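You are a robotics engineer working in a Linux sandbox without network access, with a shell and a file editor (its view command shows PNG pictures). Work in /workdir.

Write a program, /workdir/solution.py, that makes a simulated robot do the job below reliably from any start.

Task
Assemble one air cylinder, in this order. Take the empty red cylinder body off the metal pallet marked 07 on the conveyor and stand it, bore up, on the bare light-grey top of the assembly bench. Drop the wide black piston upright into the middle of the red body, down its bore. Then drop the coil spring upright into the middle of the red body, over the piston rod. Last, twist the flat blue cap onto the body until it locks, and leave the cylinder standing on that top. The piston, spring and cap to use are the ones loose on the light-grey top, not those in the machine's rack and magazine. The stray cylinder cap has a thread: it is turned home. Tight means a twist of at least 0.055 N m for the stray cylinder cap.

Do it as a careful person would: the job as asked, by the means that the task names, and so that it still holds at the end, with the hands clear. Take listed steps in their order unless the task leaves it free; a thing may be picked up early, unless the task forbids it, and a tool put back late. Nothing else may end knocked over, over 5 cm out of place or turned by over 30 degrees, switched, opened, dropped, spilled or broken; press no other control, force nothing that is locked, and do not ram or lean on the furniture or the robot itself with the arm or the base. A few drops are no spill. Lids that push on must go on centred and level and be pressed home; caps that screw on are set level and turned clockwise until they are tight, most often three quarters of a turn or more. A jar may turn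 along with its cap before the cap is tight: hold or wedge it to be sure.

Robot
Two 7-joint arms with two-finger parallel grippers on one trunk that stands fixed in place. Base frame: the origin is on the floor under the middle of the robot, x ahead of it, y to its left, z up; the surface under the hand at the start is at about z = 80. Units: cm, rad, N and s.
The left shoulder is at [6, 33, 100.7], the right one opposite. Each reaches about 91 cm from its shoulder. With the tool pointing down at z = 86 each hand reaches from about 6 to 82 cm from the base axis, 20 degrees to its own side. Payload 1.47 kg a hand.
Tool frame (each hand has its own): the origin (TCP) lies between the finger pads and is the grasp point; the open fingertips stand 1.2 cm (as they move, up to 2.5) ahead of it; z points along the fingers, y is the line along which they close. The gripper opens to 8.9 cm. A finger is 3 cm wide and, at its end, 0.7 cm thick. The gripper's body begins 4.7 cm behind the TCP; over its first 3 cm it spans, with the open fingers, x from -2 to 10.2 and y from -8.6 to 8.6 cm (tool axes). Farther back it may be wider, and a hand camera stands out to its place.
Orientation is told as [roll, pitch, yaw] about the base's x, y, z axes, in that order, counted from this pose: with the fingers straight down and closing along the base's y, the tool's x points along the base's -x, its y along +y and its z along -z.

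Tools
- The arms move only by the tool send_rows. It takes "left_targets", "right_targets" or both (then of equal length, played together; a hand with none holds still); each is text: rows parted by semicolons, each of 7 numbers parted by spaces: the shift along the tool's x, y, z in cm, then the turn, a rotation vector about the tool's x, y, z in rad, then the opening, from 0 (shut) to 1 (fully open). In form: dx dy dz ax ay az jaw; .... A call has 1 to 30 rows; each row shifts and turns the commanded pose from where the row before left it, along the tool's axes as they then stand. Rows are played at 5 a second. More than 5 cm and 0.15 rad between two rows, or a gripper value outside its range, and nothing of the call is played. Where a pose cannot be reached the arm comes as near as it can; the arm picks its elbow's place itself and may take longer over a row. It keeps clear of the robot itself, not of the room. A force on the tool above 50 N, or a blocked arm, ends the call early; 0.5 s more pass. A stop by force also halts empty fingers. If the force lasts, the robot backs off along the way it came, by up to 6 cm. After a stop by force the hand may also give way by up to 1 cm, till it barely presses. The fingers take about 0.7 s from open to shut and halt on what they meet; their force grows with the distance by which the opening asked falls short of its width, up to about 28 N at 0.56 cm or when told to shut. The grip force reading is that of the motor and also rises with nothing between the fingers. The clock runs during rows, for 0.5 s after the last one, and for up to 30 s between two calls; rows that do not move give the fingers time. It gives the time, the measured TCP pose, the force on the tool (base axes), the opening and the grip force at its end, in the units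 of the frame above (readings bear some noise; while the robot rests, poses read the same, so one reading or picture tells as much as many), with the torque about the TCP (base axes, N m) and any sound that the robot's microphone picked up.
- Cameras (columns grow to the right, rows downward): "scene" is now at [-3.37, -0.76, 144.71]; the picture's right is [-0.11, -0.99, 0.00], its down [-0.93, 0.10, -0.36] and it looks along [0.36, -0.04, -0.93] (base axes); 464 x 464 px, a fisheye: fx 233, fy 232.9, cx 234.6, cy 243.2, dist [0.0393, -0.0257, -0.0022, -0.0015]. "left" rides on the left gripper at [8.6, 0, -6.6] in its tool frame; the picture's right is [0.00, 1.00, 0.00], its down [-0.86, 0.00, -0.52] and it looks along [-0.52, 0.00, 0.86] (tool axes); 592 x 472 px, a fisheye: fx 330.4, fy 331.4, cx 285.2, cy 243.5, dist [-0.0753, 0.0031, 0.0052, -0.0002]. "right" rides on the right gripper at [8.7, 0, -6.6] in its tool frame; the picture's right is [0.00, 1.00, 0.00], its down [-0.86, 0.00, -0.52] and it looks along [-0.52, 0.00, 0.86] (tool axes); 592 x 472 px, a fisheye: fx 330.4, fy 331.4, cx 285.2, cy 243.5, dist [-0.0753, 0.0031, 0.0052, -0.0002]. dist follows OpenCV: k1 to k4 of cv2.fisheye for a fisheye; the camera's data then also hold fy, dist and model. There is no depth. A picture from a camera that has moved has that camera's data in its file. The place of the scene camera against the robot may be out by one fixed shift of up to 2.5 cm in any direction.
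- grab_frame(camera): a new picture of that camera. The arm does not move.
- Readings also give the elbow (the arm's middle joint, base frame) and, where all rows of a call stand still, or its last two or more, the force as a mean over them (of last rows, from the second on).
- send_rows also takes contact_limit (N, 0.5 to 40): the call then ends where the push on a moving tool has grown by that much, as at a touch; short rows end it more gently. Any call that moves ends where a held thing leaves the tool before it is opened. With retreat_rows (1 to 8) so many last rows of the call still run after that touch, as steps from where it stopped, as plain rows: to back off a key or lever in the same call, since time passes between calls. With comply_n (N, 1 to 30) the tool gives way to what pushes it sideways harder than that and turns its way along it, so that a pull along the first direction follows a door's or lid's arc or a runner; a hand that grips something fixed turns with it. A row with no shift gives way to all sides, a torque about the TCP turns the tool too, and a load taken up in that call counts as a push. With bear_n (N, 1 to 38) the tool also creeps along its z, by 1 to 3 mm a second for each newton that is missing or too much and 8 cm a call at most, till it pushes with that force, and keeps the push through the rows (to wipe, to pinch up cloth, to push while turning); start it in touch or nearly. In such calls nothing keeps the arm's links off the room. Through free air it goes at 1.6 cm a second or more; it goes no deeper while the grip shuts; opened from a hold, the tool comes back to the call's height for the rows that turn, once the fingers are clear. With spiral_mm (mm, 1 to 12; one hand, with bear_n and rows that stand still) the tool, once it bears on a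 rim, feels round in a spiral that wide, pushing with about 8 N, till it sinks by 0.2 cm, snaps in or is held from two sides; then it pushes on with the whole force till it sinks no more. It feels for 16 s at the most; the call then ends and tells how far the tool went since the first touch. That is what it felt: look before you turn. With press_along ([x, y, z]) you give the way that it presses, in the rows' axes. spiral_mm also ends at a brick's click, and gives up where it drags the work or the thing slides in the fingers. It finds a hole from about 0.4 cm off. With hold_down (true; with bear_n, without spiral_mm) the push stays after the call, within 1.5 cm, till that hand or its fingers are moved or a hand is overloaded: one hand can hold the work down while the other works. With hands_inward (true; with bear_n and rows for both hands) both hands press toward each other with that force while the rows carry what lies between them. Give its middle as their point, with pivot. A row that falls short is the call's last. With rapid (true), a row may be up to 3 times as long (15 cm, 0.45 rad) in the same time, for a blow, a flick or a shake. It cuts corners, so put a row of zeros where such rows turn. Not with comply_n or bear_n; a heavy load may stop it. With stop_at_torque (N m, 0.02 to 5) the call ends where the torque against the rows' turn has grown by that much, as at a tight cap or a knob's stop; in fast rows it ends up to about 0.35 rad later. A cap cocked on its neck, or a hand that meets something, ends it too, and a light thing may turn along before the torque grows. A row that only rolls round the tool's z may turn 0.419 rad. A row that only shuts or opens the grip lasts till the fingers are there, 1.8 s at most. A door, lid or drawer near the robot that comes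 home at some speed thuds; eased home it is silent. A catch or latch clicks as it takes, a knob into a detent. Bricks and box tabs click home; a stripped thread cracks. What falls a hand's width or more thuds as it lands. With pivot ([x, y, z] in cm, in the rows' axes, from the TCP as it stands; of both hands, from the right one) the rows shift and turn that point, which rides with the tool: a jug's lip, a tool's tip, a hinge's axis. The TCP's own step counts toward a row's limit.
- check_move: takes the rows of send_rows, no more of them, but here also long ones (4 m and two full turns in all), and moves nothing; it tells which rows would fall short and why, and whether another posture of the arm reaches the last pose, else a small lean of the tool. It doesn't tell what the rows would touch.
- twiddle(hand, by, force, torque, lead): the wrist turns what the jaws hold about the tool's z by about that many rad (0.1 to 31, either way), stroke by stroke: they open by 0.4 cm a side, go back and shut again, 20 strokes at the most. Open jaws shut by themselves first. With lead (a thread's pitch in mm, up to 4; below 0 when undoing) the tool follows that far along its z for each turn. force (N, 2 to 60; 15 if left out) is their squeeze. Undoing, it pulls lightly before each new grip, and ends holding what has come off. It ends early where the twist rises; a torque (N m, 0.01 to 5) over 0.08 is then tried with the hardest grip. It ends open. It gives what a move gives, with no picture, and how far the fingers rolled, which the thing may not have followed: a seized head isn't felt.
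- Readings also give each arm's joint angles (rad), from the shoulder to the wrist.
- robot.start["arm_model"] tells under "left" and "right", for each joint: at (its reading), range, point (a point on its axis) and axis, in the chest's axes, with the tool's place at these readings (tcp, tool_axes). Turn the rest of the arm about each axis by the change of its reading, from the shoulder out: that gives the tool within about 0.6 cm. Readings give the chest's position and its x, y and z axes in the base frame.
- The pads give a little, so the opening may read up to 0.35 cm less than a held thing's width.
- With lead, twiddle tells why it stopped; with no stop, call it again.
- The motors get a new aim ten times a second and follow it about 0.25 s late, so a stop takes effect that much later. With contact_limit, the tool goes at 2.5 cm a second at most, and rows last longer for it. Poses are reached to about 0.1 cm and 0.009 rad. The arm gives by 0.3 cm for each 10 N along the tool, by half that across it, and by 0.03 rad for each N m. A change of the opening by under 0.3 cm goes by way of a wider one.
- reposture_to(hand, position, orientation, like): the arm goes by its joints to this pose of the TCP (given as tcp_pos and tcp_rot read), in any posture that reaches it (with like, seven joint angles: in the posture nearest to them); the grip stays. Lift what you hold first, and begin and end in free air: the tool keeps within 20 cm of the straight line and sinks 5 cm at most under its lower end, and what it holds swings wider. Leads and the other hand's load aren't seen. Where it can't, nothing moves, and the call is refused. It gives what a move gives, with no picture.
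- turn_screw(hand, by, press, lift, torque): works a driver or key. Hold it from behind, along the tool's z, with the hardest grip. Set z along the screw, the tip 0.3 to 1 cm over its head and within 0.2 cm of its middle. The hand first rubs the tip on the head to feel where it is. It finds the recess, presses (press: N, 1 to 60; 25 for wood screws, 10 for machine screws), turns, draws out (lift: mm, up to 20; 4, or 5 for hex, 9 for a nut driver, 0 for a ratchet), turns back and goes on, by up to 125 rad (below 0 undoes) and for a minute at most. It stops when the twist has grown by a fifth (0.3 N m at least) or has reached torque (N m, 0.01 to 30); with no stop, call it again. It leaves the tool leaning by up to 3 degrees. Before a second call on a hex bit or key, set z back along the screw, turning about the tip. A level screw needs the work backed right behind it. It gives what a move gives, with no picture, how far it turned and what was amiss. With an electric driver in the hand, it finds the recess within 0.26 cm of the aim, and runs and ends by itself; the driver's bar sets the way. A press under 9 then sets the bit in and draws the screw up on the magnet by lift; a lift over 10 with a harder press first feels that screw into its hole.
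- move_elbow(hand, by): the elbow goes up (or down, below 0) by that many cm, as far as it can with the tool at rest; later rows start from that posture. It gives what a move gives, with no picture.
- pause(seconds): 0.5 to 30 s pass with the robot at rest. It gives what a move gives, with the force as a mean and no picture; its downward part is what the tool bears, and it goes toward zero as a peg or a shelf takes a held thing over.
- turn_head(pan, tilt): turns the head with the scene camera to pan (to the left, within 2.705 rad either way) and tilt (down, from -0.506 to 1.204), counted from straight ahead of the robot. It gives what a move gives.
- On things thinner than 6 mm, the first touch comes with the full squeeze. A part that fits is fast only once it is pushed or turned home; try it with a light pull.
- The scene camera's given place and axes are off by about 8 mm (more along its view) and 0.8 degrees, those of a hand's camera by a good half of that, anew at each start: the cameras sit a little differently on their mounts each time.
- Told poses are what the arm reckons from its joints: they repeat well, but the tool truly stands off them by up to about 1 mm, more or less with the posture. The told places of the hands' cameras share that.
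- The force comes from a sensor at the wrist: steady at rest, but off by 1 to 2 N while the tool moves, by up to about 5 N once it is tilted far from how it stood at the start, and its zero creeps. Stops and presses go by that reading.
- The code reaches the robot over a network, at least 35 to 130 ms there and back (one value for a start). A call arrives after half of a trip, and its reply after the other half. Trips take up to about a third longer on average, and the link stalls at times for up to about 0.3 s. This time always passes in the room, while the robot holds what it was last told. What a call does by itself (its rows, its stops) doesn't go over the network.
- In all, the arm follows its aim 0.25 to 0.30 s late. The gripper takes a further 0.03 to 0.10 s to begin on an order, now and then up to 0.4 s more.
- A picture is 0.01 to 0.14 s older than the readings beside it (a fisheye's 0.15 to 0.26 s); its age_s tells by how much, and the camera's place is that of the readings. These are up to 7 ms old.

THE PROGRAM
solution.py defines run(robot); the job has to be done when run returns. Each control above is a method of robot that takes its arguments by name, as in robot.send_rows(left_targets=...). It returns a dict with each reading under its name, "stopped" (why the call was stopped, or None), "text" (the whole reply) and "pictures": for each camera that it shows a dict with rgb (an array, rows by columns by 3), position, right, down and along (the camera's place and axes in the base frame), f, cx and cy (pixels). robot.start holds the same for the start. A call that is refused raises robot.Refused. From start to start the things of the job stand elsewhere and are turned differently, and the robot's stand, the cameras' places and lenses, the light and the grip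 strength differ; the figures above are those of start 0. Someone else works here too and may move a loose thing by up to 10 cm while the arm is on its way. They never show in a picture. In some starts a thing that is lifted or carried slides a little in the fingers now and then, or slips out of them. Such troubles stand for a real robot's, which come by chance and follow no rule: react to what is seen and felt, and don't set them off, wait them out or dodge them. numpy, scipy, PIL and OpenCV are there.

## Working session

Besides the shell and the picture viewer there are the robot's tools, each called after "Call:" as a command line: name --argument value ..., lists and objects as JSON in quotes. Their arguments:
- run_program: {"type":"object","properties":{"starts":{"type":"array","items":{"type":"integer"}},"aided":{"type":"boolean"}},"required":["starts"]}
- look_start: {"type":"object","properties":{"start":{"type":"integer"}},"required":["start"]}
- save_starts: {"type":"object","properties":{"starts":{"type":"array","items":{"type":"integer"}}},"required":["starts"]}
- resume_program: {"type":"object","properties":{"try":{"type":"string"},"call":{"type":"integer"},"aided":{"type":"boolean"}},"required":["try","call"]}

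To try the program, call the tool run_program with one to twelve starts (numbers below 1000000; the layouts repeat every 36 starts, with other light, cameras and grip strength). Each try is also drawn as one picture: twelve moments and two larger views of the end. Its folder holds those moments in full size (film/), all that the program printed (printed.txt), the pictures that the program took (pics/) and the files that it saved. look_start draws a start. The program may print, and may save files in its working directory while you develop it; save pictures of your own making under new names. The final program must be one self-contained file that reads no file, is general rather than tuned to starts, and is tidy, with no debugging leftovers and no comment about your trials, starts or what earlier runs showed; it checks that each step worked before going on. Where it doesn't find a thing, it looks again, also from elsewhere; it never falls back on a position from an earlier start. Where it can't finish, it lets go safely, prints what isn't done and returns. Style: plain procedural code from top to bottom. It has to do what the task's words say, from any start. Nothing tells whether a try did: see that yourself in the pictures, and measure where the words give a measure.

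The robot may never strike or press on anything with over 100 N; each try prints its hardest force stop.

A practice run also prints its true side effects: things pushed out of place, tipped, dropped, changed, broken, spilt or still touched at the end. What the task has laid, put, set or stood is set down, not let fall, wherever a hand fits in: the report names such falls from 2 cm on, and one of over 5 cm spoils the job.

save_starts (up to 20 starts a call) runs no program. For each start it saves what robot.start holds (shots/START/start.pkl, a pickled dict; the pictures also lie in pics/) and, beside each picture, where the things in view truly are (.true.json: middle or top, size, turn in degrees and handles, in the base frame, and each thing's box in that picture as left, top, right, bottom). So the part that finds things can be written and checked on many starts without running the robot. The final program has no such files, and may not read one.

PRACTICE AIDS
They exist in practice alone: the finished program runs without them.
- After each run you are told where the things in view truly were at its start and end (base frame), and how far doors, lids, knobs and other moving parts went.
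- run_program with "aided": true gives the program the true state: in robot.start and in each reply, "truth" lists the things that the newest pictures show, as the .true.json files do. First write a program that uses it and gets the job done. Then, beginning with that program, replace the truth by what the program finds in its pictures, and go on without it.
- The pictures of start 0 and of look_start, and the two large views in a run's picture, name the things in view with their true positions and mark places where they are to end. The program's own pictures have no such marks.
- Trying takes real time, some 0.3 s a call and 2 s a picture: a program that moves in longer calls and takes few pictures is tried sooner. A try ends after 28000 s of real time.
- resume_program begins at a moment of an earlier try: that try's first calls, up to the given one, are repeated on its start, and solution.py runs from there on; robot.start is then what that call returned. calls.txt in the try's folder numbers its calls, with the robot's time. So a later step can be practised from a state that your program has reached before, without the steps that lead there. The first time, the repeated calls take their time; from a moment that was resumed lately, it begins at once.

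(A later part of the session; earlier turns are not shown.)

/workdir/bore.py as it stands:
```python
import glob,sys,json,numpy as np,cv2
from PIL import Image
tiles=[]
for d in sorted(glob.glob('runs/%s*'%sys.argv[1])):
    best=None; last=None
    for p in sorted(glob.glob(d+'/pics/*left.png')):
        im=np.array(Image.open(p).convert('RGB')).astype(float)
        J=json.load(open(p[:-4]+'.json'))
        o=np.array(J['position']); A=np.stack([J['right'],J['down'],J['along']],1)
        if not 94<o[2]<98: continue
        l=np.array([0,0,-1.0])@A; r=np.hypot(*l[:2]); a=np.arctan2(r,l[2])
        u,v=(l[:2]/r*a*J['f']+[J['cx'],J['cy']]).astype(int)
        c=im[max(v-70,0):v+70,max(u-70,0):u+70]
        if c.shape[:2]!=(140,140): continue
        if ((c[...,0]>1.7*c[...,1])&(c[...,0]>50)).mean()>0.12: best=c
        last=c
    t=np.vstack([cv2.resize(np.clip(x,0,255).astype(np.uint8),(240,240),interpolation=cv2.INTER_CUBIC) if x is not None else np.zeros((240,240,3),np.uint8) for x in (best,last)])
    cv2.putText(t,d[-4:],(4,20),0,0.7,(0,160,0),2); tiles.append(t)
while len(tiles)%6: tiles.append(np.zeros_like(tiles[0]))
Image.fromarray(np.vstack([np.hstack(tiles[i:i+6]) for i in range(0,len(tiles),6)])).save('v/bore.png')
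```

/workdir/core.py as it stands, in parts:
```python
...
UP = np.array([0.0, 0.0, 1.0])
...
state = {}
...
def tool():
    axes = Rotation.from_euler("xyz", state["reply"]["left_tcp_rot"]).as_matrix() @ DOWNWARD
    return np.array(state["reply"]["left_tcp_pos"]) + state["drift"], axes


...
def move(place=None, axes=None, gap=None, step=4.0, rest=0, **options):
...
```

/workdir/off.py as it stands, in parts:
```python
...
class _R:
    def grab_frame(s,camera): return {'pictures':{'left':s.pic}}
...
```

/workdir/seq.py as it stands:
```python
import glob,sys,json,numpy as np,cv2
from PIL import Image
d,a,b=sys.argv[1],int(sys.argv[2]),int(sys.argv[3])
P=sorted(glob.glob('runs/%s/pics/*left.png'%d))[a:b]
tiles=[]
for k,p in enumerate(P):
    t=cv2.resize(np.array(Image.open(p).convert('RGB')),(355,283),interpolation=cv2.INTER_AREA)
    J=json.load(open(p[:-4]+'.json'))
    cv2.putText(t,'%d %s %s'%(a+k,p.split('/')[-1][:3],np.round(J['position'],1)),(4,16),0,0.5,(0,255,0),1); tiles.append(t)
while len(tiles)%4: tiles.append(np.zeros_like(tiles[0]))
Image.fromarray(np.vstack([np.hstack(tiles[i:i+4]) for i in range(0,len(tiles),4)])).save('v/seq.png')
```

View /workdir/v/seq.png

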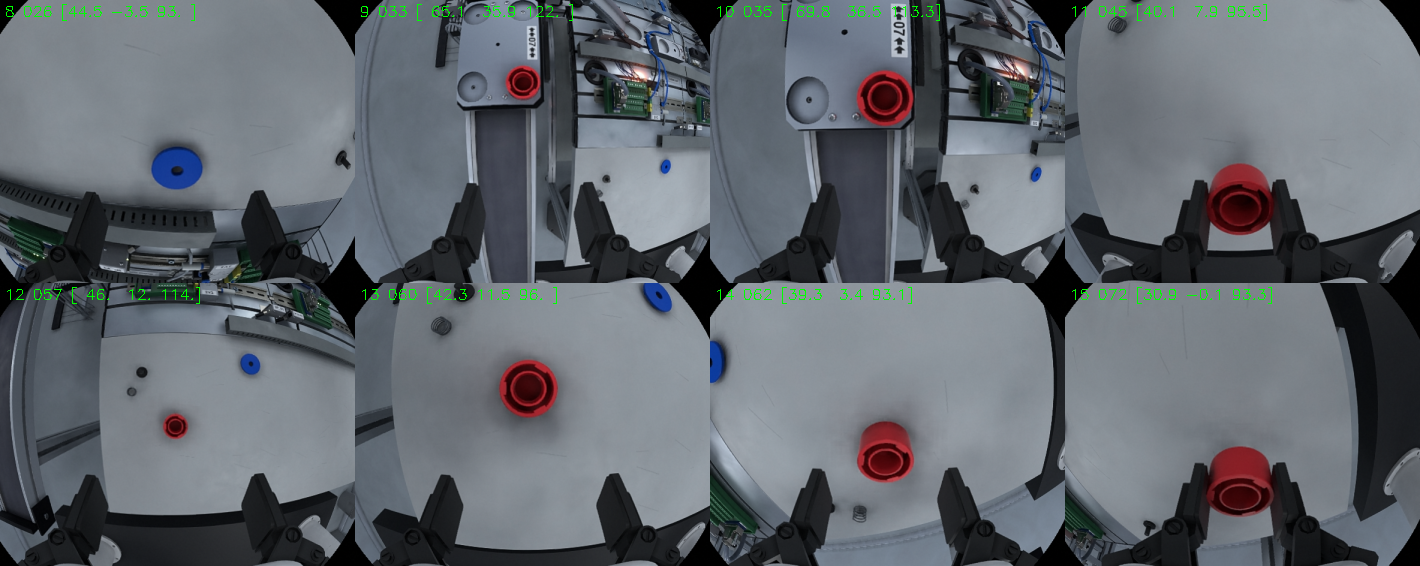

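Call:
run_program --starts '[2028,2029,2030,2031,2032,2033,2034,2035,2036,2037,2038,2039]' --aided false

```text
start 2028: the program ran to its end; ended at 224 s after 154 calls; force stops 0; side effects: none; picture: runs/033_start2028/film.png
truly, at the start (base frame, cm): wide-bore cylinder body middle [64.8, 36.5, 98.1], turned -78.0 degrees; bench top top [36.5, -37.3, 80.0], turned -90.0 degrees; wide piston middle [27.1, 19.8, 81.0], turned 72.0 degrees; coil spring middle [37.1, -10.9, 80.7], turned 53.0 degrees; stray cylinder cap middle [48.5, -2.3, 80.4], turned -90.0 degrees; right plug front thumb screw middle [63.4, -18.8, 86.0], turned to 0.0 degrees (shut 0.0, open 270.0)
truly, at the end (base frame, cm): wide-bore cylinder body middle [42.6, 6.9, 81.2], turned -102.0 degrees; bench top top [36.5, -37.3, 80.0], turned -90.0 degrees; wide piston middle [42.5, 6.9, 81.3], turned 5.0 degrees; stray cylinder cap middle [42.6, 6.9, 82.5], turned -137.0 degrees; gauge lever middle [60.6, -47.3, 94.0], turned to -0.0 degrees (shut 0.0, open 55.0); right plug front thumb screw middle [63.4, -18.8, 86.0], turned to 0.0 degrees (shut 0.0, open 270.0); right signal plug middle [65.7, -18.8, 85.1], turned -90.0 degrees; right signal cable middle [69.1, -16.1, 86.2]; gauge zero key middle [66.0, -51.7, 96.1], slid to -0.0 (shut 0.0, open 0.3); right plug rear thumb screw middle [68.0, -18.8, 86.0], turned to 0.0 degrees (shut 0.0, open 270.0)
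truly, parts that move: right plug front thumb screw turns from 0 (shut) to 270 (open) degrees: 0 at the start, 0 to 0 on the way, 0 at the end; gauge lever turns from 0 (shut) to 55 (open) degrees: -0 at the start, -0 to -0 on the way, -0 at the end; left plug front thumb screw turns from 0 (shut) to 270 (open) degrees: 0 at the start, 0 to 0 on the way, 0 at the end; left plug rear thumb screw turns from 0 (shut) to 270 (open) degrees: 0 at the start, 0 to 0 on the way, 0 at the end; right plug rear thumb screw turns from 0 (shut) to 270 (open) degrees: 0 at the start, 0 to 0 on the way, 0 at the end; spring shuttle slides from 0 (shut) to 76 (open) mm: 0 at the start, 0 to 0 on the way, 0 at the end; stopper pin slides from 0 (shut) to 17 (open) mm: 0 at the start, 0 to 0 on the way, 0 at the end; left clamp knob turns from 0 (shut) to 90 (open) degrees: 0 at the start, 0 to 0 on the way, 0 at the end
drop_in: the piston has been moved
The cylinder is assembled.

start 2029: the program ran to its end; ended at 235 s after 164 calls; force stops 0; side effects: none; picture: runs/033_start2029/film.png
truly, at the start (base frame, cm): wide-bore cylinder body middle [69.8, 36.5, 98.1], turned -78.0 degrees; bench top top [41.5, -37.3, 80.0], turned -90.0 degrees; wide piston middle [49.4, 8.5, 81.0], turned 55.0 degrees; coil spring middle [37.0, 10.9, 80.7], turned 21.0 degrees; stray cylinder cap middle [53.5, -2.3, 80.4], turned -90.0 degrees
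truly, at the end (base frame, cm): wide-bore cylinder body middle [49.0, 1.0, 81.2], turned -101.0 degrees; bench top top [41.5, -37.3, 80.0], turned -90.0 degrees; wide piston middle [49.0, 1.0, 81.3], turned 7.0 degrees; stray cylinder cap middle [49.0, 1.0, 82.5], turned -12.0 degrees; right plug front thumb screw middle [68.4, -18.8, 86.0], turned to 0.0 degrees (shut 0.0, open 270.0); right signal plug middle [70.7, -18.8, 85.1], turned -90.0 degrees; right signal cable middle [74.1, -16.1, 86.2]; right plug rear thumb screw middle [73.0, -18.8, 86.0], turned to 0.0 degrees (shut 0.0, open 270.0); gauge lever middle [65.6, -47.3, 94.0], turned to -0.0 degrees (shut 0.0, open 55.0)
truly, parts that move: gauge lever turns from 0 (shut) to 55 (open) degrees: -0 at the start, -0 to -0 on the way, -0 at the end; left plug front thumb screw turns from 0 (shut) to 270 (open) degrees: 0 at the start, 0 to 0 on the way, 0 at the end; left plug rear thumb screw turns from 0 (shut) to 270 (open) degrees: 0 at the start, 0 to 0 on the way, 0 at the end; right plug front thumb screw turns from 0 (shut) to 270 (open) degrees: 0 at the start, 0 to 0 on the way, 0 at the end; right plug rear thumb screw turns from 0 (shut) to 270 (open) degrees: 0 at the start, 0 to 0 on the way, 0 at the end; spring shuttle slides from 0 (shut) to 76 (open) mm: 0 at the start, 0 to 0 on the way, 0 at the end; left clamp knob turns from 0 (shut) to 90 (open) degrees: 0 at the start, 0 to 0 on the way, 0 at the end; coupler strap slides from 0 (shut) to 8 (open) mm: 0 at the start, 0 to 0 on the way, 0 at the end
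drop_in: the body has been moved
The cylinder is assembled.

start 2030: the program ran to its end; ended at 202 s after 140 calls; force stops 0; side effects: none; picture: runs/033_start2030/film.png
truly, at the start (base frame, cm): wide-bore cylinder body middle [64.8, 36.5, 98.1], turned -78.0 degrees; bench top top [36.5, -37.3, 80.0], turned -90.0 degrees; wide piston middle [53.3, 3.5, 81.0], turned -115.0 degrees; coil spring middle [40.1, -0.5, 80.7], turned 110.0 degrees; stray cylinder cap middle [48.5, -2.3, 80.4], turned -90.0 degrees; right plug front thumb screw middle [63.4, -18.8, 86.0], turned to 0.0 degrees (shut 0.0, open 270.0); right signal plug middle [65.7, -18.8, 85.1], turned -90.0 degrees; right signal cable middle [69.1, -16.1, 86.2]
truly, at the end (base frame, cm): wide-bore cylinder body middle [42.2, 8.7, 81.2], turned -102.0 degrees; bench top top [36.5, -37.3, 80.0], turned -90.0 degrees; wide piston middle [42.2, 8.6, 81.3], turned -60.0 degrees; stray cylinder cap middle [42.2, 8.7, 82.5], turned -12.0 degrees; gauge lever middle [60.6, -47.3, 94.0], turned to -0.0 degrees (shut 0.0, open 55.0); right plug front thumb screw middle [63.4, -18.8, 86.0], turned to 0.0 degrees (shut 0.0, open 270.0); gauge zero key middle [66.0, -51.7, 96.1], slid to -0.0 (shut 0.0, open 0.3); right signal plug middle [65.7, -18.8, 85.1], turned -90.0 degrees; right signal cable middle [69.1, -16.1, 86.2]; right plug rear thumb screw middle [68.0, -18.8, 86.0], turned to 0.0 degrees (shut 0.0, open 270.0)
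truly, parts that move: right plug front thumb screw turns from 0 (shut) to 270 (open) degrees: 0 at the start, 0 to 0 on the way, 0 at the end; gauge lever turns from 0 (shut) to 55 (open) degrees: -0 at the start, -0 to -0 on the way, -0 at the end; left plug front thumb screw turns from 0 (shut) to 270 (open) degrees: 0 at the start, 0 to 0 on the way, 0 at the end; left plug rear thumb screw turns from 0 (shut) to 270 (open) degrees: 0 at the start, 0 to 0 on the way, 0 at the end; right plug rear thumb screw turns from 0 (shut) to 270 (open) degrees: 0 at the start, 0 to 0 on the way, 0 at the end; spring shuttle slides from 0 (shut) to 76 (open) mm: 0 at the start, 0 to 0 on the way, 0 at the end; right clamp knob turns from 0 (shut) to 90 (open) degrees: 0 at the start, 0 to 0 on the way, 0 at the end; stopper pin slides from 0 (shut) to 17 (open) mm: 0 at the start, 0 to 0 on the way, 0 at the end
The cylinder is assembled.

start 2031: the program ran to its end; ended at 197 s after 140 calls; force stops 0; side effects: none; picture: runs/033_start2031/film.png
truly, at the start (base frame, cm): wide-bore cylinder body middle [64.8, 36.5, 98.1], turned -78.0 degrees; bench top top [36.5, -37.3, 80.0], turned -90.0 degrees; wide piston middle [52.9, -7.2, 81.0], turned -65.0 degrees; coil spring middle [30.0, 23.0, 80.7], turned -173.0 degrees; stray cylinder cap middle [48.5, -2.3, 80.4], turned -90.0 degrees
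truly, at the end (base frame, cm): wide-bore cylinder body middle [41.7, 12.5, 81.2], turned -101.0 degrees; bench top top [36.5, -37.3, 80.0], turned -90.0 degrees; wide piston middle [41.7, 12.5, 81.3], turned -26.0 degrees; stray cylinder cap middle [41.7, 12.5, 82.5], turned -137.0 degrees; gauge lever middle [60.6, -47.3, 94.0], turned to -0.0 degrees (shut 0.0, open 55.0); gauge zero key middle [66.0, -51.7, 96.1], slid to -0.0 (shut 0.0, open 0.3); right plug front thumb screw middle [63.4, -18.8, 86.0], turned to 0.0 degrees (shut 0.0, open 270.0); workpiece pallet middle [70.5, 39.8, 95.4], turned -90.0 degrees
truly, parts that move: gauge lever turns from 0 (shut) to 55 (open) degrees: -0 at the start, -0 to -0 on the way, -0 at the end; left plug front thumb screw turns from 0 (shut) to 270 (open) degrees: 0 at the start, 0 to 0 on the way, 0 at the end; left plug rear thumb screw turns from 0 (shut) to 270 (open) degrees: 0 at the start, 0 to 0 on the way, 0 at the end; right plug front thumb screw turns from 0 (shut) to 270 (open) degrees: 0 at the start, 0 to 0 on the way, 0 at the end; right plug rear thumb screw turns from 0 (shut) to 270 (open) degrees: 0 at the start, 0 to 0 on the way, 0 at the end; spring shuttle slides from 0 (shut) to 76 (open) mm: 0 at the start, 0 to 0 on the way, 0 at the end; right clamp knob turns from 0 (shut) to 90 (open) degrees: 0 at the start, 0 to 0 on the way, 0 at the end; left clamp knob turns from 0 (shut) to 90 (open) degrees: 0 at the start, 0 to 0 on the way, 0 at the end
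The cylinder is assembled.

start 2032: the program ran to its end; ended at 203 s after 135 calls; force stops 0; side effects: none; picture: runs/033_start2032/film.png
truly, at the start (base frame, cm): wide-bore cylinder body middle [64.7, 36.5, 98.1], turned -78.0 degrees; bench top top [36.5, -37.3, 80.0], turned -90.0 degrees; wide piston middle [36.7, 1.5, 81.0], turned 123.0 degrees; coil spring middle [51.0, -12.0, 80.7], turned -40.0 degrees; stray cylinder cap middle [48.5, -2.3, 80.4], turned -90.0 degrees; right signal plug middle [65.7, -18.8, 85.1], turned -90.0 degrees
truly, at the end (base frame, cm): wide-bore cylinder body middle [42.5, 8.3, 81.2], turned -101.0 degrees; bench top top [36.5, -37.3, 80.0], turned -90.0 degrees; wide piston middle [42.5, 8.3, 81.3], turned 101.0 degrees; stray cylinder cap middle [42.5, 8.3, 82.5], turned -126.0 degrees; gauge lever middle [60.7, -47.2, 94.0], turned to -0.0 degrees (shut 0.0, open 55.0); right plug front thumb screw middle [63.4, -18.8, 86.0], turned to 0.0 degrees (shut 0.0, open 270.0); gauge zero key middle [66.0, -51.7, 96.1], slid to -0.0 (shut 0.0, open 0.3); right signal plug middle [65.7, -18.8, 85.1], turned -90.0 degrees; right signal cable middle [69.1, -16.1, 86.2]; right plug rear thumb screw middle [68.0, -18.8, 86.0], turned to 0.0 degrees (shut 0.0, open 270.0)
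truly, parts that move: gauge lever turns from 0 (shut) to 55 (open) degrees: -0 at the start, -0 to -0 on the way, -0 at the end; left plug front thumb screw turns from 0 (shut) to 270 (open) degrees: 0 at the start, 0 to 0 on the way, 0 at the end; left plug rear thumb screw turns from 0 (shut) to 270 (open) degrees: 0 at the start, 0 to 0 on the way, 0 at the end; right plug front thumb screw turns from 0 (shut) to 270 (open) degrees: 0 at the start, 0 to 0 on the way, 0 at the end; right plug rear thumb screw turns from 0 (shut) to 270 (open) degrees: 0 at the start, 0 to 0 on the way, 0 at the end; spring shuttle slides from 0 (shut) to 76 (open) mm: 0 at the start, 0 to 0 on the way, 0 at the end; stopper pin slides from 0 (shut) to 17 (open) mm: 0 at the start, 0 to 0 on the way, 0 at the end; left clamp knob turns from 0 (shut) to 90 (open) degrees: 0 at the start, 0 to 0 on the way, 0 at the end
The cylinder is assembled.

start 2033: the program ran to its end; ended at 300 s after 192 calls; force stops 0; side effects: spring tipped; picture: runs/033_start2033/film.png
truly, at the start (base frame, cm): wide-bore cylinder body middle [64.8, 36.5, 98.1], turned -78.0 degrees; bench top top [36.5, -37.3, 80.0], turned -90.0 degrees; wide piston middle [45.4, 15.3, 81.0], turned 140.0 degrees; coil spring middle [35.8, 17.7, 80.7], turned 87.0 degrees; stray cylinder cap middle [48.5, -2.3, 80.4], turned -90.0 degrees; left signal plug middle [65.7, 16.7, 85.1], turned -90.0 degrees; right signal plug middle [65.7, -18.8, 85.1], turned -90.0 degrees; right signal cable middle [69.1, -16.1, 86.2]
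truly, at the end (base frame, cm): wide-bore cylinder body middle [42.1, 7.2, 81.2], turned -101.0 degrees; bench top top [36.5, -37.3, 80.0], turned -90.0 degrees; wide piston middle [42.1, 7.2, 81.3], turned 117.0 degrees; stray cylinder cap middle [42.1, 7.2, 82.5], turned -136.0 degrees; gauge lever middle [60.6, -47.3, 94.0], turned to -0.0 degrees (shut 0.0, open 55.0); right plug front thumb screw middle [63.4, -18.8, 86.0], turned to 0.0 degrees (shut 0.0, open 270.0); right signal plug middle [65.7, -18.8, 85.1], turned -90.0 degrees; gauge zero key middle [66.0, -51.7, 96.1], slid to -0.0 (shut 0.0, open 0.3); right signal cable middle [69.1, -16.1, 86.2]; right plug rear thumb screw middle [68.0, -18.8, 86.0], turned to 0.0 degrees (shut 0.0, open 270.0)
truly, parts that move: gauge lever turns from 0 (shut) to 55 (open) degrees: -0 at the start, -0 to -0 on the way, -0 at the end; left plug front thumb screw turns from 0 (shut) to 270 (open) degrees: 0 at the start, 0 to 0 on the way, 0 at the end; left plug rear thumb screw turns from 0 (shut) to 270 (open) degrees: 0 at the start, 0 to 0 on the way, 0 at the end; right plug front thumb screw turns from 0 (shut) to 270 (open) degrees: 0 at the start, 0 to 0 on the way, 0 at the end; right plug rear thumb screw turns from 0 (shut) to 270 (open) degrees: 0 at the start, 0 to 0 on the way, 0 at the end; spring shuttle slides from 0 (shut) to 76 (open) mm: 0 at the start, 0 to 0 on the way, 0 at the end; right clamp knob turns from 0 (shut) to 90 (open) degrees: 0 at the start, 0 to 0 on the way, 0 at the end; left clamp knob turns from 0 (shut) to 90 (open) degrees: 0 at the start, 0 to 0 on the way, 0 at the end
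drop_in: the spring is not in the fingers
drop_in: the spring had fallen over
The cylinder is assembled.

start 2034: the program ran to its end; ended at 204 s after 140 calls; force stops 0; side effects: none; picture: runs/033_start2034/film.png
truly, at the start (base frame, cm): wide-bore cylinder body middle [64.7, 36.5, 98.1], turned -78.0 degrees; bench top top [36.5, -37.3, 80.0], turned -90.0 degrees; wide piston middle [51.5, 22.5, 81.0], turned -35.0 degrees; coil spring middle [54.4, 4.9, 80.7], turned 124.0 degrees; workpiece pallet middle [70.5, 39.8, 95.4], turned -90.0 degrees; stray cylinder cap middle [48.5, -2.3, 80.4], turned -90.0 degrees; left signal plug middle [65.7, 16.7, 85.1], turned -90.0 degrees; left signal cable middle [69.0, 20.1, 85.8]
truly, at the end (base frame, cm): wide-bore cylinder body middle [42.2, 7.4, 81.2], turned -102.0 degrees; bench top top [36.5, -37.3, 80.0], turned -90.0 degrees; wide piston middle [42.2, 7.4, 81.3], turned -27.0 degrees; stray cylinder cap middle [42.2, 7.4, 82.5], turned -128.0 degrees; gauge lever middle [60.7, -47.2, 94.0], turned to -0.0 degrees (shut 0.0, open 55.0); right plug front thumb screw middle [63.4, -18.8, 86.0], turned to 0.0 degrees (shut 0.0, open 270.0); gauge zero key middle [66.0, -51.7, 96.1], slid to -0.0 (shut 0.0, open 0.3); right signal plug middle [65.7, -18.8, 85.1], turned -90.0 degrees; right signal cable middle [69.1, -16.1, 86.2]; right plug rear thumb screw middle [68.0, -18.8, 86.0], turned to 0.0 degrees (shut 0.0, open 270.0)
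truly, parts that move: gauge lever turns from 0 (shut) to 55 (open) degrees: -0 at the start, -0 to -0 on the way, -0 at the end; gauge zero key slides from 0 (shut) to 3 (open) mm: -0 at the start, -0 to -0 on the way, -0 at the end; right plug front thumb screw turns from 0 (shut) to 270 (open) degrees: 0 at the start, 0 to 0 on the way, 0 at the end; left plug front thumb screw turns from 0 (shut) to 270 (open) degrees: 0 at the start, 0 to 0 on the way, 0 at the end; left plug rear thumb screw turns from 0 (shut) to 270 (open) degrees: 0 at the start, 0 to 0 on the way, 0 at the end; right plug rear thumb screw turns from 0 (shut) to 270 (open) degrees: 0 at the start, 0 to 0 on the way, 0 at the end; spring shuttle slides from 0 (shut) to 76 (open) mm: 0 at the start, 0 to 0 on the way, 0 at the end; left clamp knob turns from 0 (shut) to 90 (open) degrees: 0 at the start, 0 to 0 on the way, 0 at the end
The cylinder is assembled.

start 2035: the program ran to its end; ended at 213 s after 148 calls; force stops 0; side effects: none; picture: runs/033_start2035/film.png
truly, at the start (base frame, cm): wide-bore cylinder body middle [69.8, 36.5, 98.1], turned -78.0 degrees; bench top top [41.5, -37.3, 80.0], turned -90.0 degrees; wide piston middle [43.5, 18.7, 81.0], turned 86.0 degrees
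truly, at the end (base frame, cm): wide-bore cylinder body middle [42.6, 7.7, 81.2], turned -101.0 degrees; bench top top [41.5, -37.3, 80.0], turned -90.0 degrees; wide piston middle [42.6, 7.7, 81.3], turned 59.0 degrees; stray cylinder cap middle [42.6, 7.7, 82.5], turned -12.0 degrees; gauge lever middle [65.6, -47.3, 94.0], turned to -0.0 degrees (shut 0.0, open 55.0); right plug front thumb screw middle [68.4, -18.8, 86.0], turned to 0.0 degrees (shut 0.0, open 270.0)
truly, parts that move: gauge lever turns from 0 (shut) to 55 (open) degrees: -0 at the start, -0 to -0 on the way, -0 at the end; left plug front thumb screw turns from 0 (shut) to 270 (open) degrees: 0 at the start, 0 to 0 on the way, 0 at the end; left plug rear thumb screw turns from 0 (shut) to 270 (open) degrees: 0 at the start, 0 to 0 on the way, 0 at the end; right plug front thumb screw turns from 0 (shut) to 270 (open) degrees: 0 at the start, 0 to 0 on the way, 0 at the end; right plug rear thumb screw turns from 0 (shut) to 270 (open) degrees: 0 at the start, 0 to 0 on the way, 0 at the end; spring shuttle slides from 0 (shut) to 76 (open) mm: 0 at the start, 0 to 0 on the way, 0 at the end; left clamp knob turns from 0 (shut) to 90 (open) degrees: 0 at the start, 0 to 0 on the way, 0 at the end; coupler strap slides from 0 (shut) to 8 (open) mm: 0 at the start, 0 to 0 on the way, 0 at the end
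drop_in: the piston has been moved
The cylinder is assembled.

start 2036: the program ran to its end; ended at 203 s after 140 calls; force stops 0; side effects: none; picture: runs/033_start2036/film.png
truly, at the start (base frame, cm): wide-bore cylinder body middle [64.7, 36.5, 98.1], turned -78.0 degrees; bench top top [36.5, -37.3, 80.0], turned -90.0 degrees; wide piston middle [24.8, 17.0, 81.0], turned 107.0 degrees; coil spring middle [32.9, 1.2, 80.7], turned 146.0 degrees
truly, at the end (base frame, cm): wide-bore cylinder body middle [42.4, 10.8, 81.2], turned -102.0 degrees; bench top top [36.5, -37.3, 80.0], turned -90.0 degrees; wide piston middle [42.4, 10.7, 81.3], turned 73.0 degrees; stray cylinder cap middle [42.4, 10.8, 82.5], turned -21.0 degrees; gauge lever middle [60.7, -47.2, 94.0], turned to -0.0 degrees (shut 0.0, open 55.0); gauge zero key middle [66.0, -51.7, 96.1], slid to -0.0 (shut 0.0, open 0.3); right plug front thumb screw middle [63.4, -18.8, 86.0], turned to 0.0 degrees (shut 0.0, open 270.0)
truly, parts that move: gauge lever turns from 0 (shut) to 55 (open) degrees: -0 at the start, -0 to -0 on the way, -0 at the end; right plug front thumb screw turns from 0 (shut) to 270 (open) degrees: 0 at the start, 0 to 0 on the way, 0 at the end; left plug front thumb screw turns from 0 (shut) to 270 (open) degrees: 0 at the start, 0 to 0 on the way, 0 at the end; left plug rear thumb screw turns from 0 (shut) to 270 (open) degrees: 0 at the start, 0 to 0 on the way, 0 at the end; right plug rear thumb screw turns from 0 (shut) to 270 (open) degrees: 0 at the start, 0 to 0 on the way, 0 at the end; spring shuttle slides from 0 (shut) to 76 (open) mm: 0 at the start, 0 to 0 on the way, 0 at the end; stopper pin slides from 0 (shut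) to 17 (open) mm: 0 at the start, 0 to 0 on the way, 0 at the end; left clamp knob turns from 0 (shut) to 90 (open) degrees: 0 at the start, 0 to 0 on the way, 0 at the end
The cylinder is assembled.

start 2037: the program ran to its end; ended at 201 s after 134 calls; force stops 0; side effects: none; picture: runs/033_start2037/film.png
truly, at the start (base frame, cm): wide-bore cylinder body middle [64.8, 36.5, 98.1], turned -78.0 degrees; bench top top [36.5, -37.3, 80.0], turned -90.0 degrees; wide piston middle [44.3, 2.7, 81.0], turned 138.0 degrees; coil spring middle [50.0, -8.6, 80.7], turned 73.0 degrees; stray cylinder cap middle [48.5, -2.3, 80.4], turned -90.0 degrees
truly, at the end (base frame, cm): wide-bore cylinder body middle [42.3, 13.0, 81.2], turned -101.0 degrees; bench top top [36.5, -37.3, 80.0], turned -90.0 degrees; wide piston middle [42.2, 13.0, 81.3], turned 117.0 degrees; stray cylinder cap middle [42.3, 13.0, 82.5], turned -35.0 degrees; left signal plug middle [65.7, 16.7, 85.1], turned -90.0 degrees; left signal cable middle [69.0, 20.1, 85.8]; gauge lever middle [60.6, -47.3, 94.0], turned to -0.0 degrees (shut 0.0, open 55.0); gauge zero key middle [66.0, -51.7, 96.1], slid to -0.0 (shut 0.0, open 0.3); right plug front thumb screw middle [63.4, -18.8, 86.0], turned to 0.0 degrees (shut 0.0, open 270.0)
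truly, parts that move: gauge lever turns from 0 (shut) to 55 (open) degrees: -0 at the start, -0 to -0 on the way, -0 at the end; right plug front thumb screw turns from 0 (shut) to 270 (open) degrees: 0 at the start, 0 to 0 on the way, 0 at the end; left plug front thumb screw turns from 0 (shut) to 270 (open) degrees: 0 at the start, 0 to 0 on the way, 0 at the end; left plug rear thumb screw turns from 0 (shut) to 270 (open) degrees: 0 at the start, 0 to 0 on the way, 0 at the end; right plug rear thumb screw turns from 0 (shut) to 270 (open) degrees: 0 at the start, 0 to 0 on the way, 0 at the end; spring shuttle slides from 0 (shut) to 76 (open) mm: 0 at the start, 0 to 0 on the way, 0 at the end; left clamp knob turns from 0 (shut) to 90 (open) degrees: 0 at the start, 0 to 0 on the way, 0 at the end; stopper pin slides from 0 (shut) to 17 (open) mm: 0 at the start, 0 to 0 on the way, 0 at the end
The cylinder is assembled.

start 2038: the program ran to its end; ended at 309 s after 208 calls; force stops 0; side effects: none; picture: runs/033_start2038/film.png
truly, at the start (base frame, cm): wide-bore cylinder body middle [69.8, 36.5, 98.1], turned -78.0 degrees; bench top top [41.5, -37.3, 80.0], turned -90.0 degrees; wide piston middle [45.9, 0.4, 81.0], turned 74.0 degrees; coil spring middle [40.8, 4.4, 80.7], turned 146.0 degrees; stray cylinder cap middle [53.5, -2.3, 80.4], turned -90.0 degrees
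truly, at the end (base frame, cm): wide-bore cylinder body middle [48.1, 10.0, 81.2], turned -108.0 degrees; bench top top [41.5, -37.3, 80.0], turned -90.0 degrees; wide piston middle [48.1, 10.0, 81.3], turned 49.0 degrees; stray cylinder cap middle [48.1, 10.0, 82.5], turned -88.0 degrees; right plug front thumb screw middle [68.4, -18.8, 86.0], turned to 0.0 degrees (shut 0.0, open 270.0); gauge lever middle [65.6, -47.3, 94.0], turned to -0.0 degrees (shut 0.0, open 55.0); right signal plug middle [70.7, -18.8, 85.1], turned -90.0 degrees; right signal cable middle [74.1, -16.1, 86.2]
truly, parts that move: gauge lever turns from 0 (shut) to 55 (open) degrees: -0 at the start, -0 to -0 on the way, -0 at the end; left plug front thumb screw turns from 0 (shut) to 270 (open) degrees: 0 at the start, 0 to 0 on the way, 0 at the end; left plug rear thumb screw turns from 0 (shut) to 270 (open) degrees: 0 at the start, 0 to 0 on the way, 0 at the end; right plug front thumb screw turns from 0 (shut) to 270 (open) degrees: 0 at the start, 0 to 0 on the way, 0 at the end; right plug rear thumb screw turns from 0 (shut) to 270 (open) degrees: 0 at the start, 0 to 0 on the way, 0 at the end; spring shuttle slides from 0 (shut) to 76 (open) mm: 0 at the start, 0 to 0 on the way, 0 at the end; left clamp knob turns from 0 (shut) to 90 (open) degrees: 0 at the start, 0 to 0 on the way, 0 at the end; coupler strap slides from 0 (shut) to 8 (open) mm: 0 at the start, 0 to 0 on the way, 0 at the end
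stand_body: stopped in row 9 (left hand): the held thing left the tool
screw_cap_on: stopped in row 13 (left hand): the held thing left the tool
screw_cap_on: stopped in row 8 (left hand): the held thing left the tool
The cylinder is assembled.

start 2039: the program ran to its end; ended at 205 s after 141 calls; force stops 0; side effects: none; picture: runs/033_start2039/film.png
truly, at the start (base frame, cm): wide-bore cylinder body middle [64.8, 36.5, 98.1], turned -78.0 degrees; bench top top [36.5, -37.3, 80.0], turned -90.0 degrees; wide piston middle [30.1, 22.6, 81.0], turned -108.0 degrees; coil spring middle [50.5, 13.0, 80.7], turned -164.0 degrees; stray cylinder cap middle [48.5, -2.3, 80.4], turned -90.0 degrees; right signal plug middle [65.7, -18.8, 85.1], turned -90.0 degrees; right signal cable middle [69.1, -16.1, 86.2]; left signal plug middle [65.7, 16.7, 85.1], turned -90.0 degrees
truly, at the end (base frame, cm): wide-bore cylinder body middle [41.4, 12.4, 81.2], turned -101.0 degrees; bench top top [36.5, -37.3, 80.0], turned -90.0 degrees; wide piston middle [41.5, 12.4, 81.3], turned -133.0 degrees; stray cylinder cap middle [41.4, 12.4, 82.5], turned -12.0 degrees; gauge lever middle [60.6, -47.3, 94.0], turned to -0.0 degrees (shut 0.0, open 55.0); gauge zero key middle [66.0, -51.7, 96.1], slid to -0.0 (shut 0.0, open 0.3); right plug front thumb screw middle [63.4, -18.8, 86.0], turned to 0.0 degrees (shut 0.0, open 270.0)
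truly, parts that move: gauge lever turns from 0 (shut) to 55 (open) degrees: -0 at the start, -0 to -0 on the way, -0 at the end; gauge zero key slides from 0 (shut) to 3 (open) mm: -0 at the start, -0 to -0 on the way, -0 at the end; left plug front thumb screw turns from 0 (shut) to 270 (open) degrees: 0 at the start, 0 to 0 on the way, 0 at the end; left plug rear thumb screw turns from 0 (shut) to 270 (open) degrees: 0 at the start, 0 to 0 on the way, 0 at the end; right plug front thumb screw turns from 0 (shut) to 270 (open) degrees: 0 at the start, 0 to 0 on the way, 0 at the end; right plug rear thumb screw turns from 0 (shut) to 270 (open) degrees: 0 at the start, 0 to 0 on the way, 0 at the end; spring shuttle slides from 0 (shut) to 76 (open) mm: 0 at the start, 0 to 0 on the way, 0 at the end; right clamp knob turns from 0 (shut) to 90 (open) degrees: 0 at the start, 0 to 0 on the way, 0 at the end
The cylinder is assembled.
```

```bash
cd /workdir && cmp solution.py runs/033_start2033/solution.py && echo same && python3 bore.py 033 && ls runs/033_start2033/pics/*left.png | wc -l && python3 seq.py 033_start2033 20 36 && head -c 1200 helix.py
```

```text
same
46
import sys; sys.argv=sys.argv[:1]
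from fit0 import *
from scipy.optimize import minimize
x=np.load('x21.npy')
sh=[q for q in pickle.load(open('runs/005_start21/shots.pkl','rb')) if q['tag']=='spring']
cams=[corrected(q['pic'],x[20:26]) for q in sh]
Fs=[]
for c in cams:
    g=c['rgb'].astype(np.float32).mean(-1); Fs.append((cv2.GaussianBlur(g,(0,0),2.0)-cv2.GaussianBlur(g,(0,0),.6)))
def hx(y):
    t=np.linspace(0,1,400); a=y[2]+2*np.pi*y[3]*t
    return np.c_[y[0]+y[4]*np.cos(a),y[1]+y[4]*np.sin(a),80+y[5]+(y[6]-y[5])*t]
def sc(y):
    s=0
    for c,F in zip(cams,Fs):
        uv=project(c,hx(y)); s+=map_coordinates(F,[uv[:,1],uv[:,0]],order=1).mean()
    return -s
R=[]
for N in (3.5,4,4.5,5,-3.5,-4,-4.5,-5):
    for ph in np.arange(0,6.28,1.05):
        y0=np.array([49.87,-8.68,ph,N,.7,.05,1.35])
        s=minimize(sc,y0,method='Nelder-Mead',options=dict(initial_simplex=np.vstack([y0,y0+np.diag([.05,.05,.4,.1,.03,.05,.05])]),maxfev=700)); R.append((s.fun,s.x))
R.sort(key=lambda a:a[0])
for f,y in R[:5]+[r for r in R if r[1][3]*R[0][1][3]<0][:1]: print(round(f,2),y)
y=R[0][1]; ims=[]
for k in (0,1):
  for c in cams:
    im,M=crop(dict(pic=c),[y[0],y[1],80.7],1.3,340)
    if k:
     
```

View /workdir/v/bore.png

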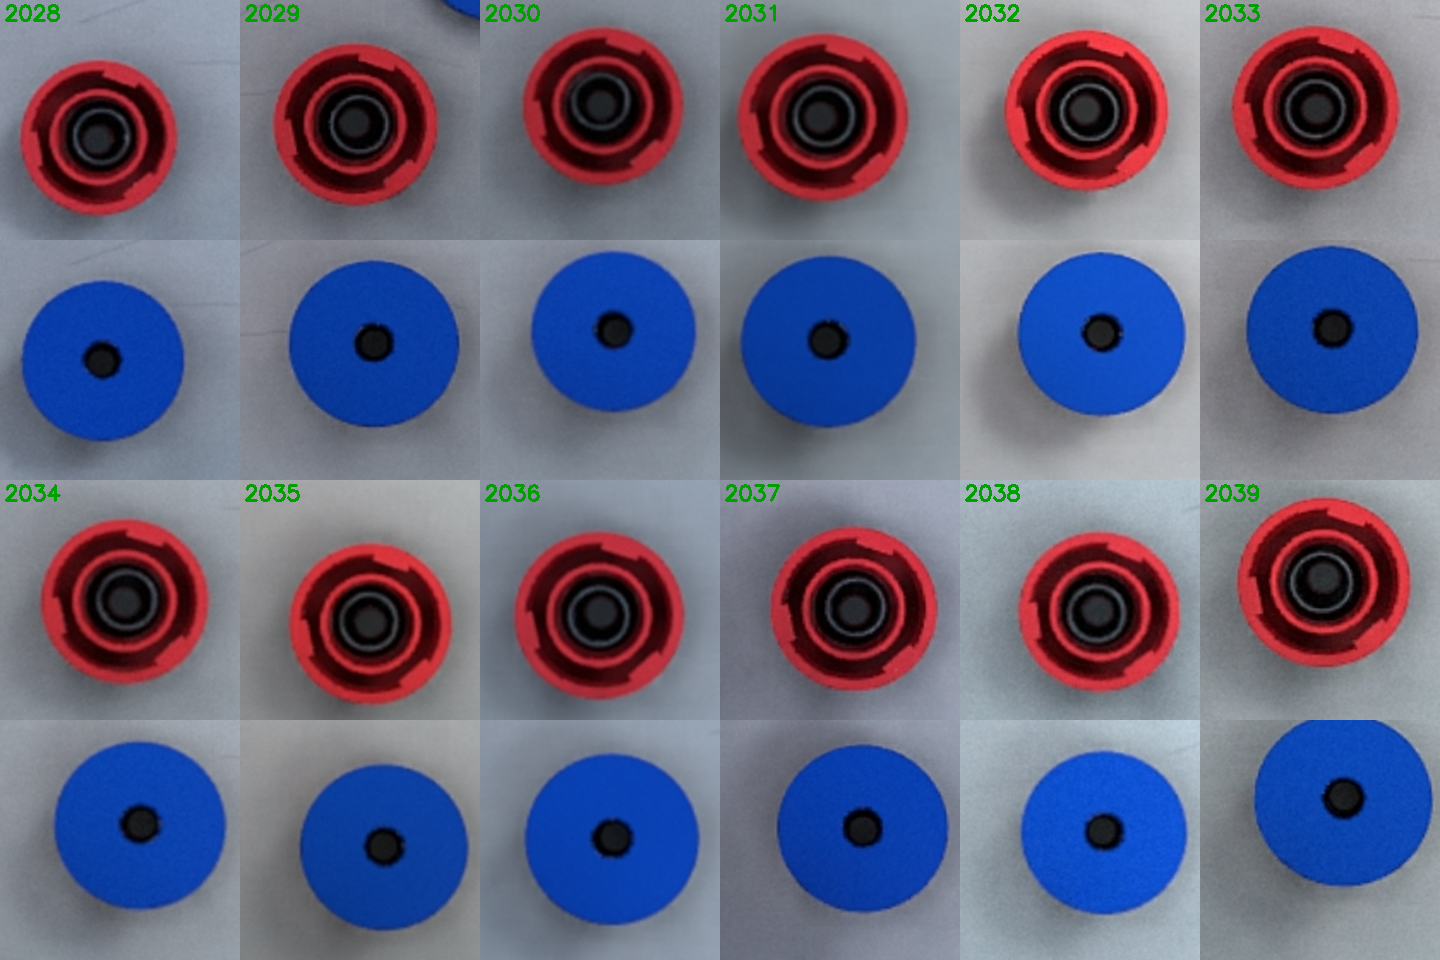

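View /workdir/v/seq.png

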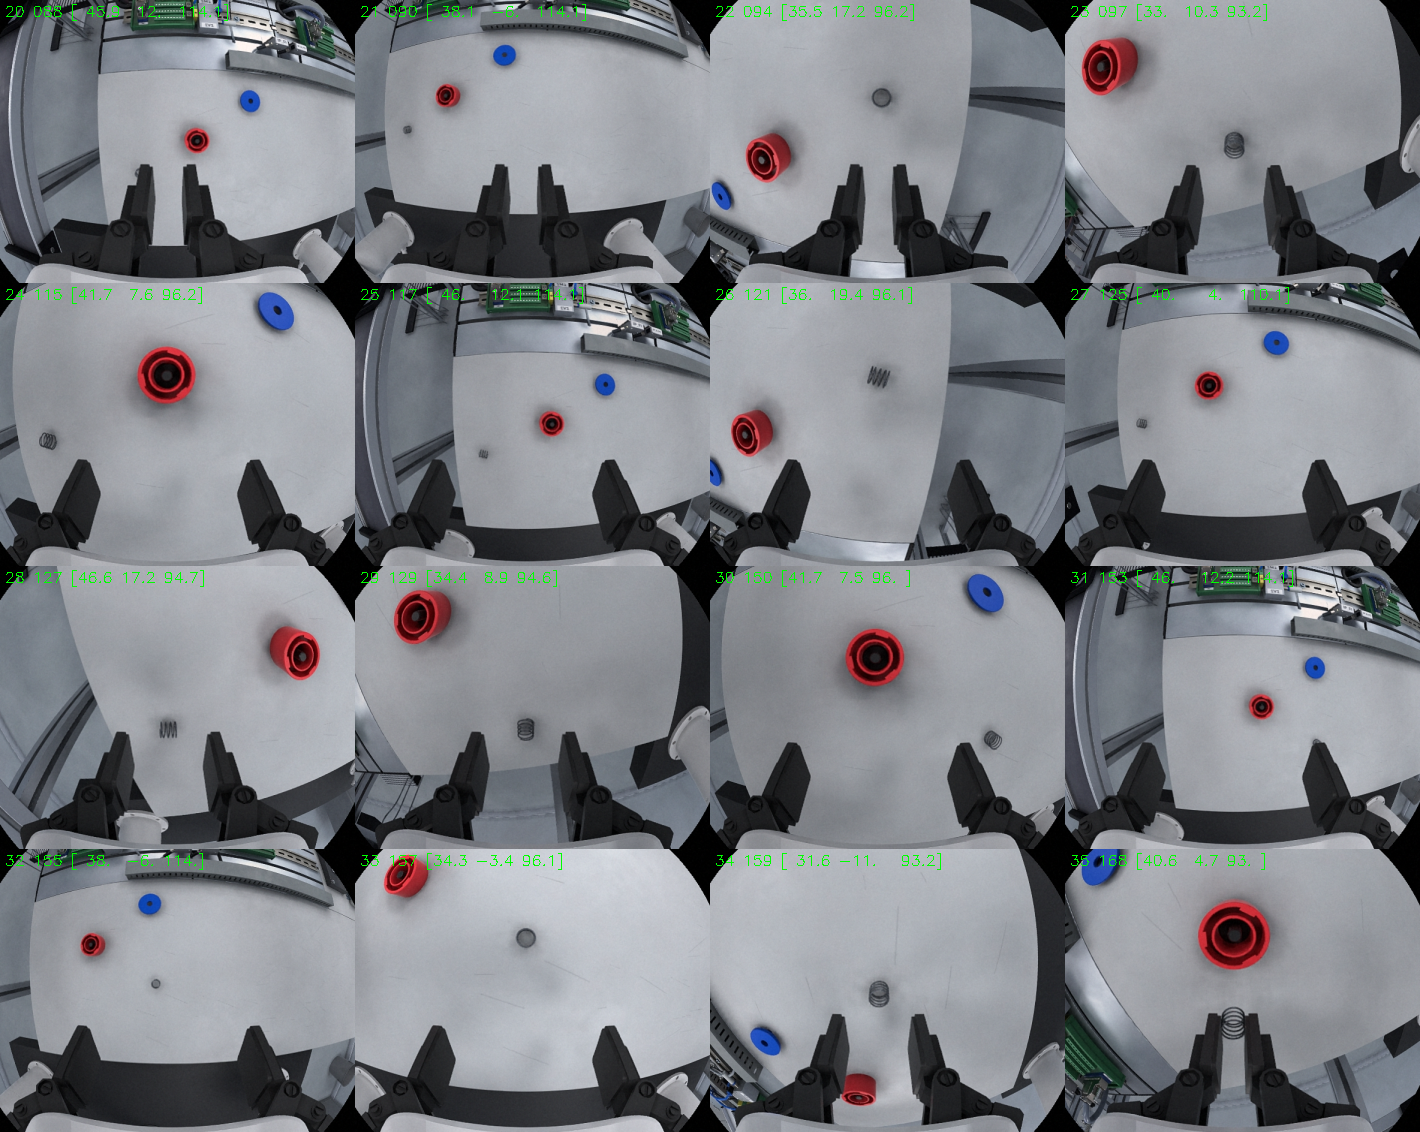

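```bash
cd /workdir && cp solution.py final_v1.py && sed -n 76,106p runs/033_start2033/calls.txt | tr '\n' ';'; echo; grep -l "spring.*SLIP\|the spring is not in\|left the tool" runs/0[12]*/log.txt | while read f; do echo "== $f"; grep -B7 -m3 "TROUBLE.*\(not in the fingers\|left the tool\)" $f | grep "in hand spring" | cut -c1-110; done 2>/dev/null | grep -B1 "in hand" | head -50
```

```text
76 113.0 s grab_frame;77 116.1 s send_rows;78 116.3 s grab_frame;79 117.8 s send_rows;80 119.7 s send_rows;81 121.5 s send_rows;82 122.5 s send_rows;83 123.6 s send_rows;84 125.0 s send_rows;85 126.0 s send_rows;86 127.1 s send_rows;87 128.2 s send_rows;88 129.7 s send_rows;89 132.5 s send_rows;90 134.6 s send_rows;91 138.5 s reposture_to;92 141.0 s send_rows;93 141.1 s grab_frame;94 143.4 s send_rows;95 143.5 s grab_frame;96 146.8 s send_rows;97 150.1 s send_rows;98 150.2 s grab_frame;99 153.9 s send_rows;100 157.2 s send_rows;101 157.3 s grab_frame;102 159.4 s send_rows;103 159.6 s grab_frame;104 163.2 s send_rows;105 163.4 s grab_frame;106 164.9 s send_rows;
== runs/026_start1027/log.txt
      in hand spring [0.66 0.03 2.45] tilt 1 [56.6, 10.9, 83.9]
      in hand spring [-1.43 -0.56  5.51] tilt 0 [44.7, 13.1, 80.7]
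--
== runs/027_start1041/log.txt
      in hand spring [-0.96  0.05  5.5 ] tilt 90 [47.3, -5.6, 80.8]
== runs/027_start1043/log.txt
      in hand spring [ 0.55 -0.02  2.52] tilt 1 [39.4, 2.4, 83.8]
      in hand spring [ 0.16 -0.07  5.64] tilt 0 [33.3, 4.8, 80.7]
```

```bash
cd /workdir && cat > t14.py <<'E'

def run(robot):
    state.update(robot=robot, reply=robot.start, jaw=0.0, mount=np.zeros(6), seat=None, drift=np.zeros(3),
                 bench=80.0, top=np.zeros((0, 2), np.float32), held=None, body=None)
    def show(tag):
        r = state["reply"]
        print(tag, r["stopped"] and r["stopped"][:50], r["left_tcp_pos"], r["left_finger_gap"], r["left_grip_force"], r["left_force"], [(t["centre"], t.get("tilt")) for t in r.get("truth") or [] if "coil" in t["name"]])
    show("start")
    state["robot"].grab_frame(camera="left")
    for i in range(3):
        move(); show("still")
    for i in range(4):
        move(tool()[0] + UP * 0.8); show("up")
    for i in range(3):
        move(); show("still")
E
cat core.py find.py main.py t14.py dbg.py > solution.py
```

```text
(no output)
```

Call:
resume_program --try "033_start2033" --call 83 --aided true

```text
start 2033: the program ran to its end; ended at 133 s after 11 calls; force stops 0; side effects: spring tipped; picture: runs/034_start2033/film.png
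truly, at the start (base frame, cm): wide-bore cylinder body middle [64.8, 36.5, 98.1], turned -78.0 degrees; bench top top [36.5, -37.3, 80.0], turned -90.0 degrees; wide piston middle [45.4, 15.3, 81.0], turned 140.0 degrees; coil spring middle [35.8, 17.7, 80.7], turned 87.0 degrees; stray cylinder cap middle [48.5, -2.3, 80.4], turned -90.0 degrees; left signal plug middle [65.7, 16.7, 85.1], turned -90.0 degrees; right signal plug middle [65.7, -18.8, 85.1], turned -90.0 degrees; right signal cable middle [69.1, -16.1, 86.2]
truly, at the end (base frame, cm): wide-bore cylinder body middle [41.6, 7.8, 81.2], turned -78.0 degrees; bench top top [36.5, -37.3, 80.0], turned -90.0 degrees; wide piston middle [41.5, 7.8, 81.3], turned 139.0 degrees; coil spring middle [34.8, 18.8, 80.8], turned 41.0 degrees; stray cylinder cap middle [48.5, -2.3, 80.4], turned -90.0 degrees; left plug front thumb screw middle [63.4, 16.7, 86.0], turned to 0.0 degrees (shut 0.0, open 270.0); left signal plug middle [65.7, 16.7, 85.1], turned -90.0 degrees; left signal cable middle [69.0, 20.1, 85.8]; gauge lever middle [60.6, -47.3, 94.0], turned to -0.0 degrees (shut 0.0, open 55.0); workpiece pallet middle [70.5, 39.8, 95.4], turned -90.0 degrees; gauge zero key middle [66.0, -51.7, 96.1], slid to -0.0 (shut 0.0, open 0.3)
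truly, parts that move: gauge lever turns from 0 (shut) to 55 (open) degrees: -0 at the start, -0 to -0 on the way, -0 at the end; spring shuttle slides from 0 (shut) to 76 (open) mm: 0 at the start, 0 to 0 on the way, 0 at the end; right clamp knob turns from 0 (shut) to 90 (open) degrees: 0 at the start, 0 to 0 on the way, 0 at the end; left clamp knob turns from 0 (shut) to 90 (open) degrees: 0 at the start, 0 to 0 on the way, 0 at the end; coupler strap slides from 0 (shut) to 8 (open) mm: 0 at the start, 0 to 0 on the way, 0 at the end; left plug front thumb screw turns from 0 (shut) to 270 (open) degrees: 0 at the start, 0 to 0 on the way, 0 at the end; gauge zero key slides from 0 (shut) to 3 (open) mm: -0 at the start, -0 to -0 on the way, -0 at the end
start None [36.05, 18.3, 83.32] 1.47 27.4 [-0.5, 0.0, 0.0] [([35.8, 17.7, 80.7], 0)]
still None [36.05, 18.3, 83.32] 1.47 28.0 [-0.5, -0.1, 0.1] [([35.8, 17.7, 80.7], 0)]
still None [36.05, 18.3, 83.32] 1.47 28.1 [-0.4, 0.0, 0.0] [([35.8, 17.7, 80.7], 0)]
still None [36.05, 18.3, 83.32] 1.47 28.0 [-0.4, 0.0, 0.0] [([35.8, 17.7, 80.7], 0)]
up None [36.04, 18.32, 84.11] 1.47 27.7 [-0.2, 0.4, 0.0] [([35.7, 17.7, 81.5], 0)]
up None [36.08, 18.35, 84.89] 1.47 27.9 [-0.4, -0.3, 0.3] [([35.8, 17.8, 82.3], 0)]
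up None [36.08, 18.36, 85.68] 1.36 1.3 [-0.2, -0.3, 0.1] [([34.8, 18.8, 80.8], 88)]
up stopped in row 1 (left hand): the held thing left  [36.05, 18.27, 86.43] 0.0 20.0 [-0.2, 0.0, 0.2] [([34.8, 18.8, 80.8], 90)]
still None [36.05, 18.27, 86.42] 0.0 20.6 [-0.3, -0.2, 0.3] [([34.8, 18.8, 80.8], 90)]
still None [36.05, 18.27, 86.42] 0.0 20.0 [-0.3, -0.1, 0.2] [([34.8, 18.8, 80.8], 90)]
still None [36.05, 18.27, 86.42] 0.0 20.2 [-0.3, -0.1, 0.2] [([34.8, 18.8, 80.8], 90)]
```

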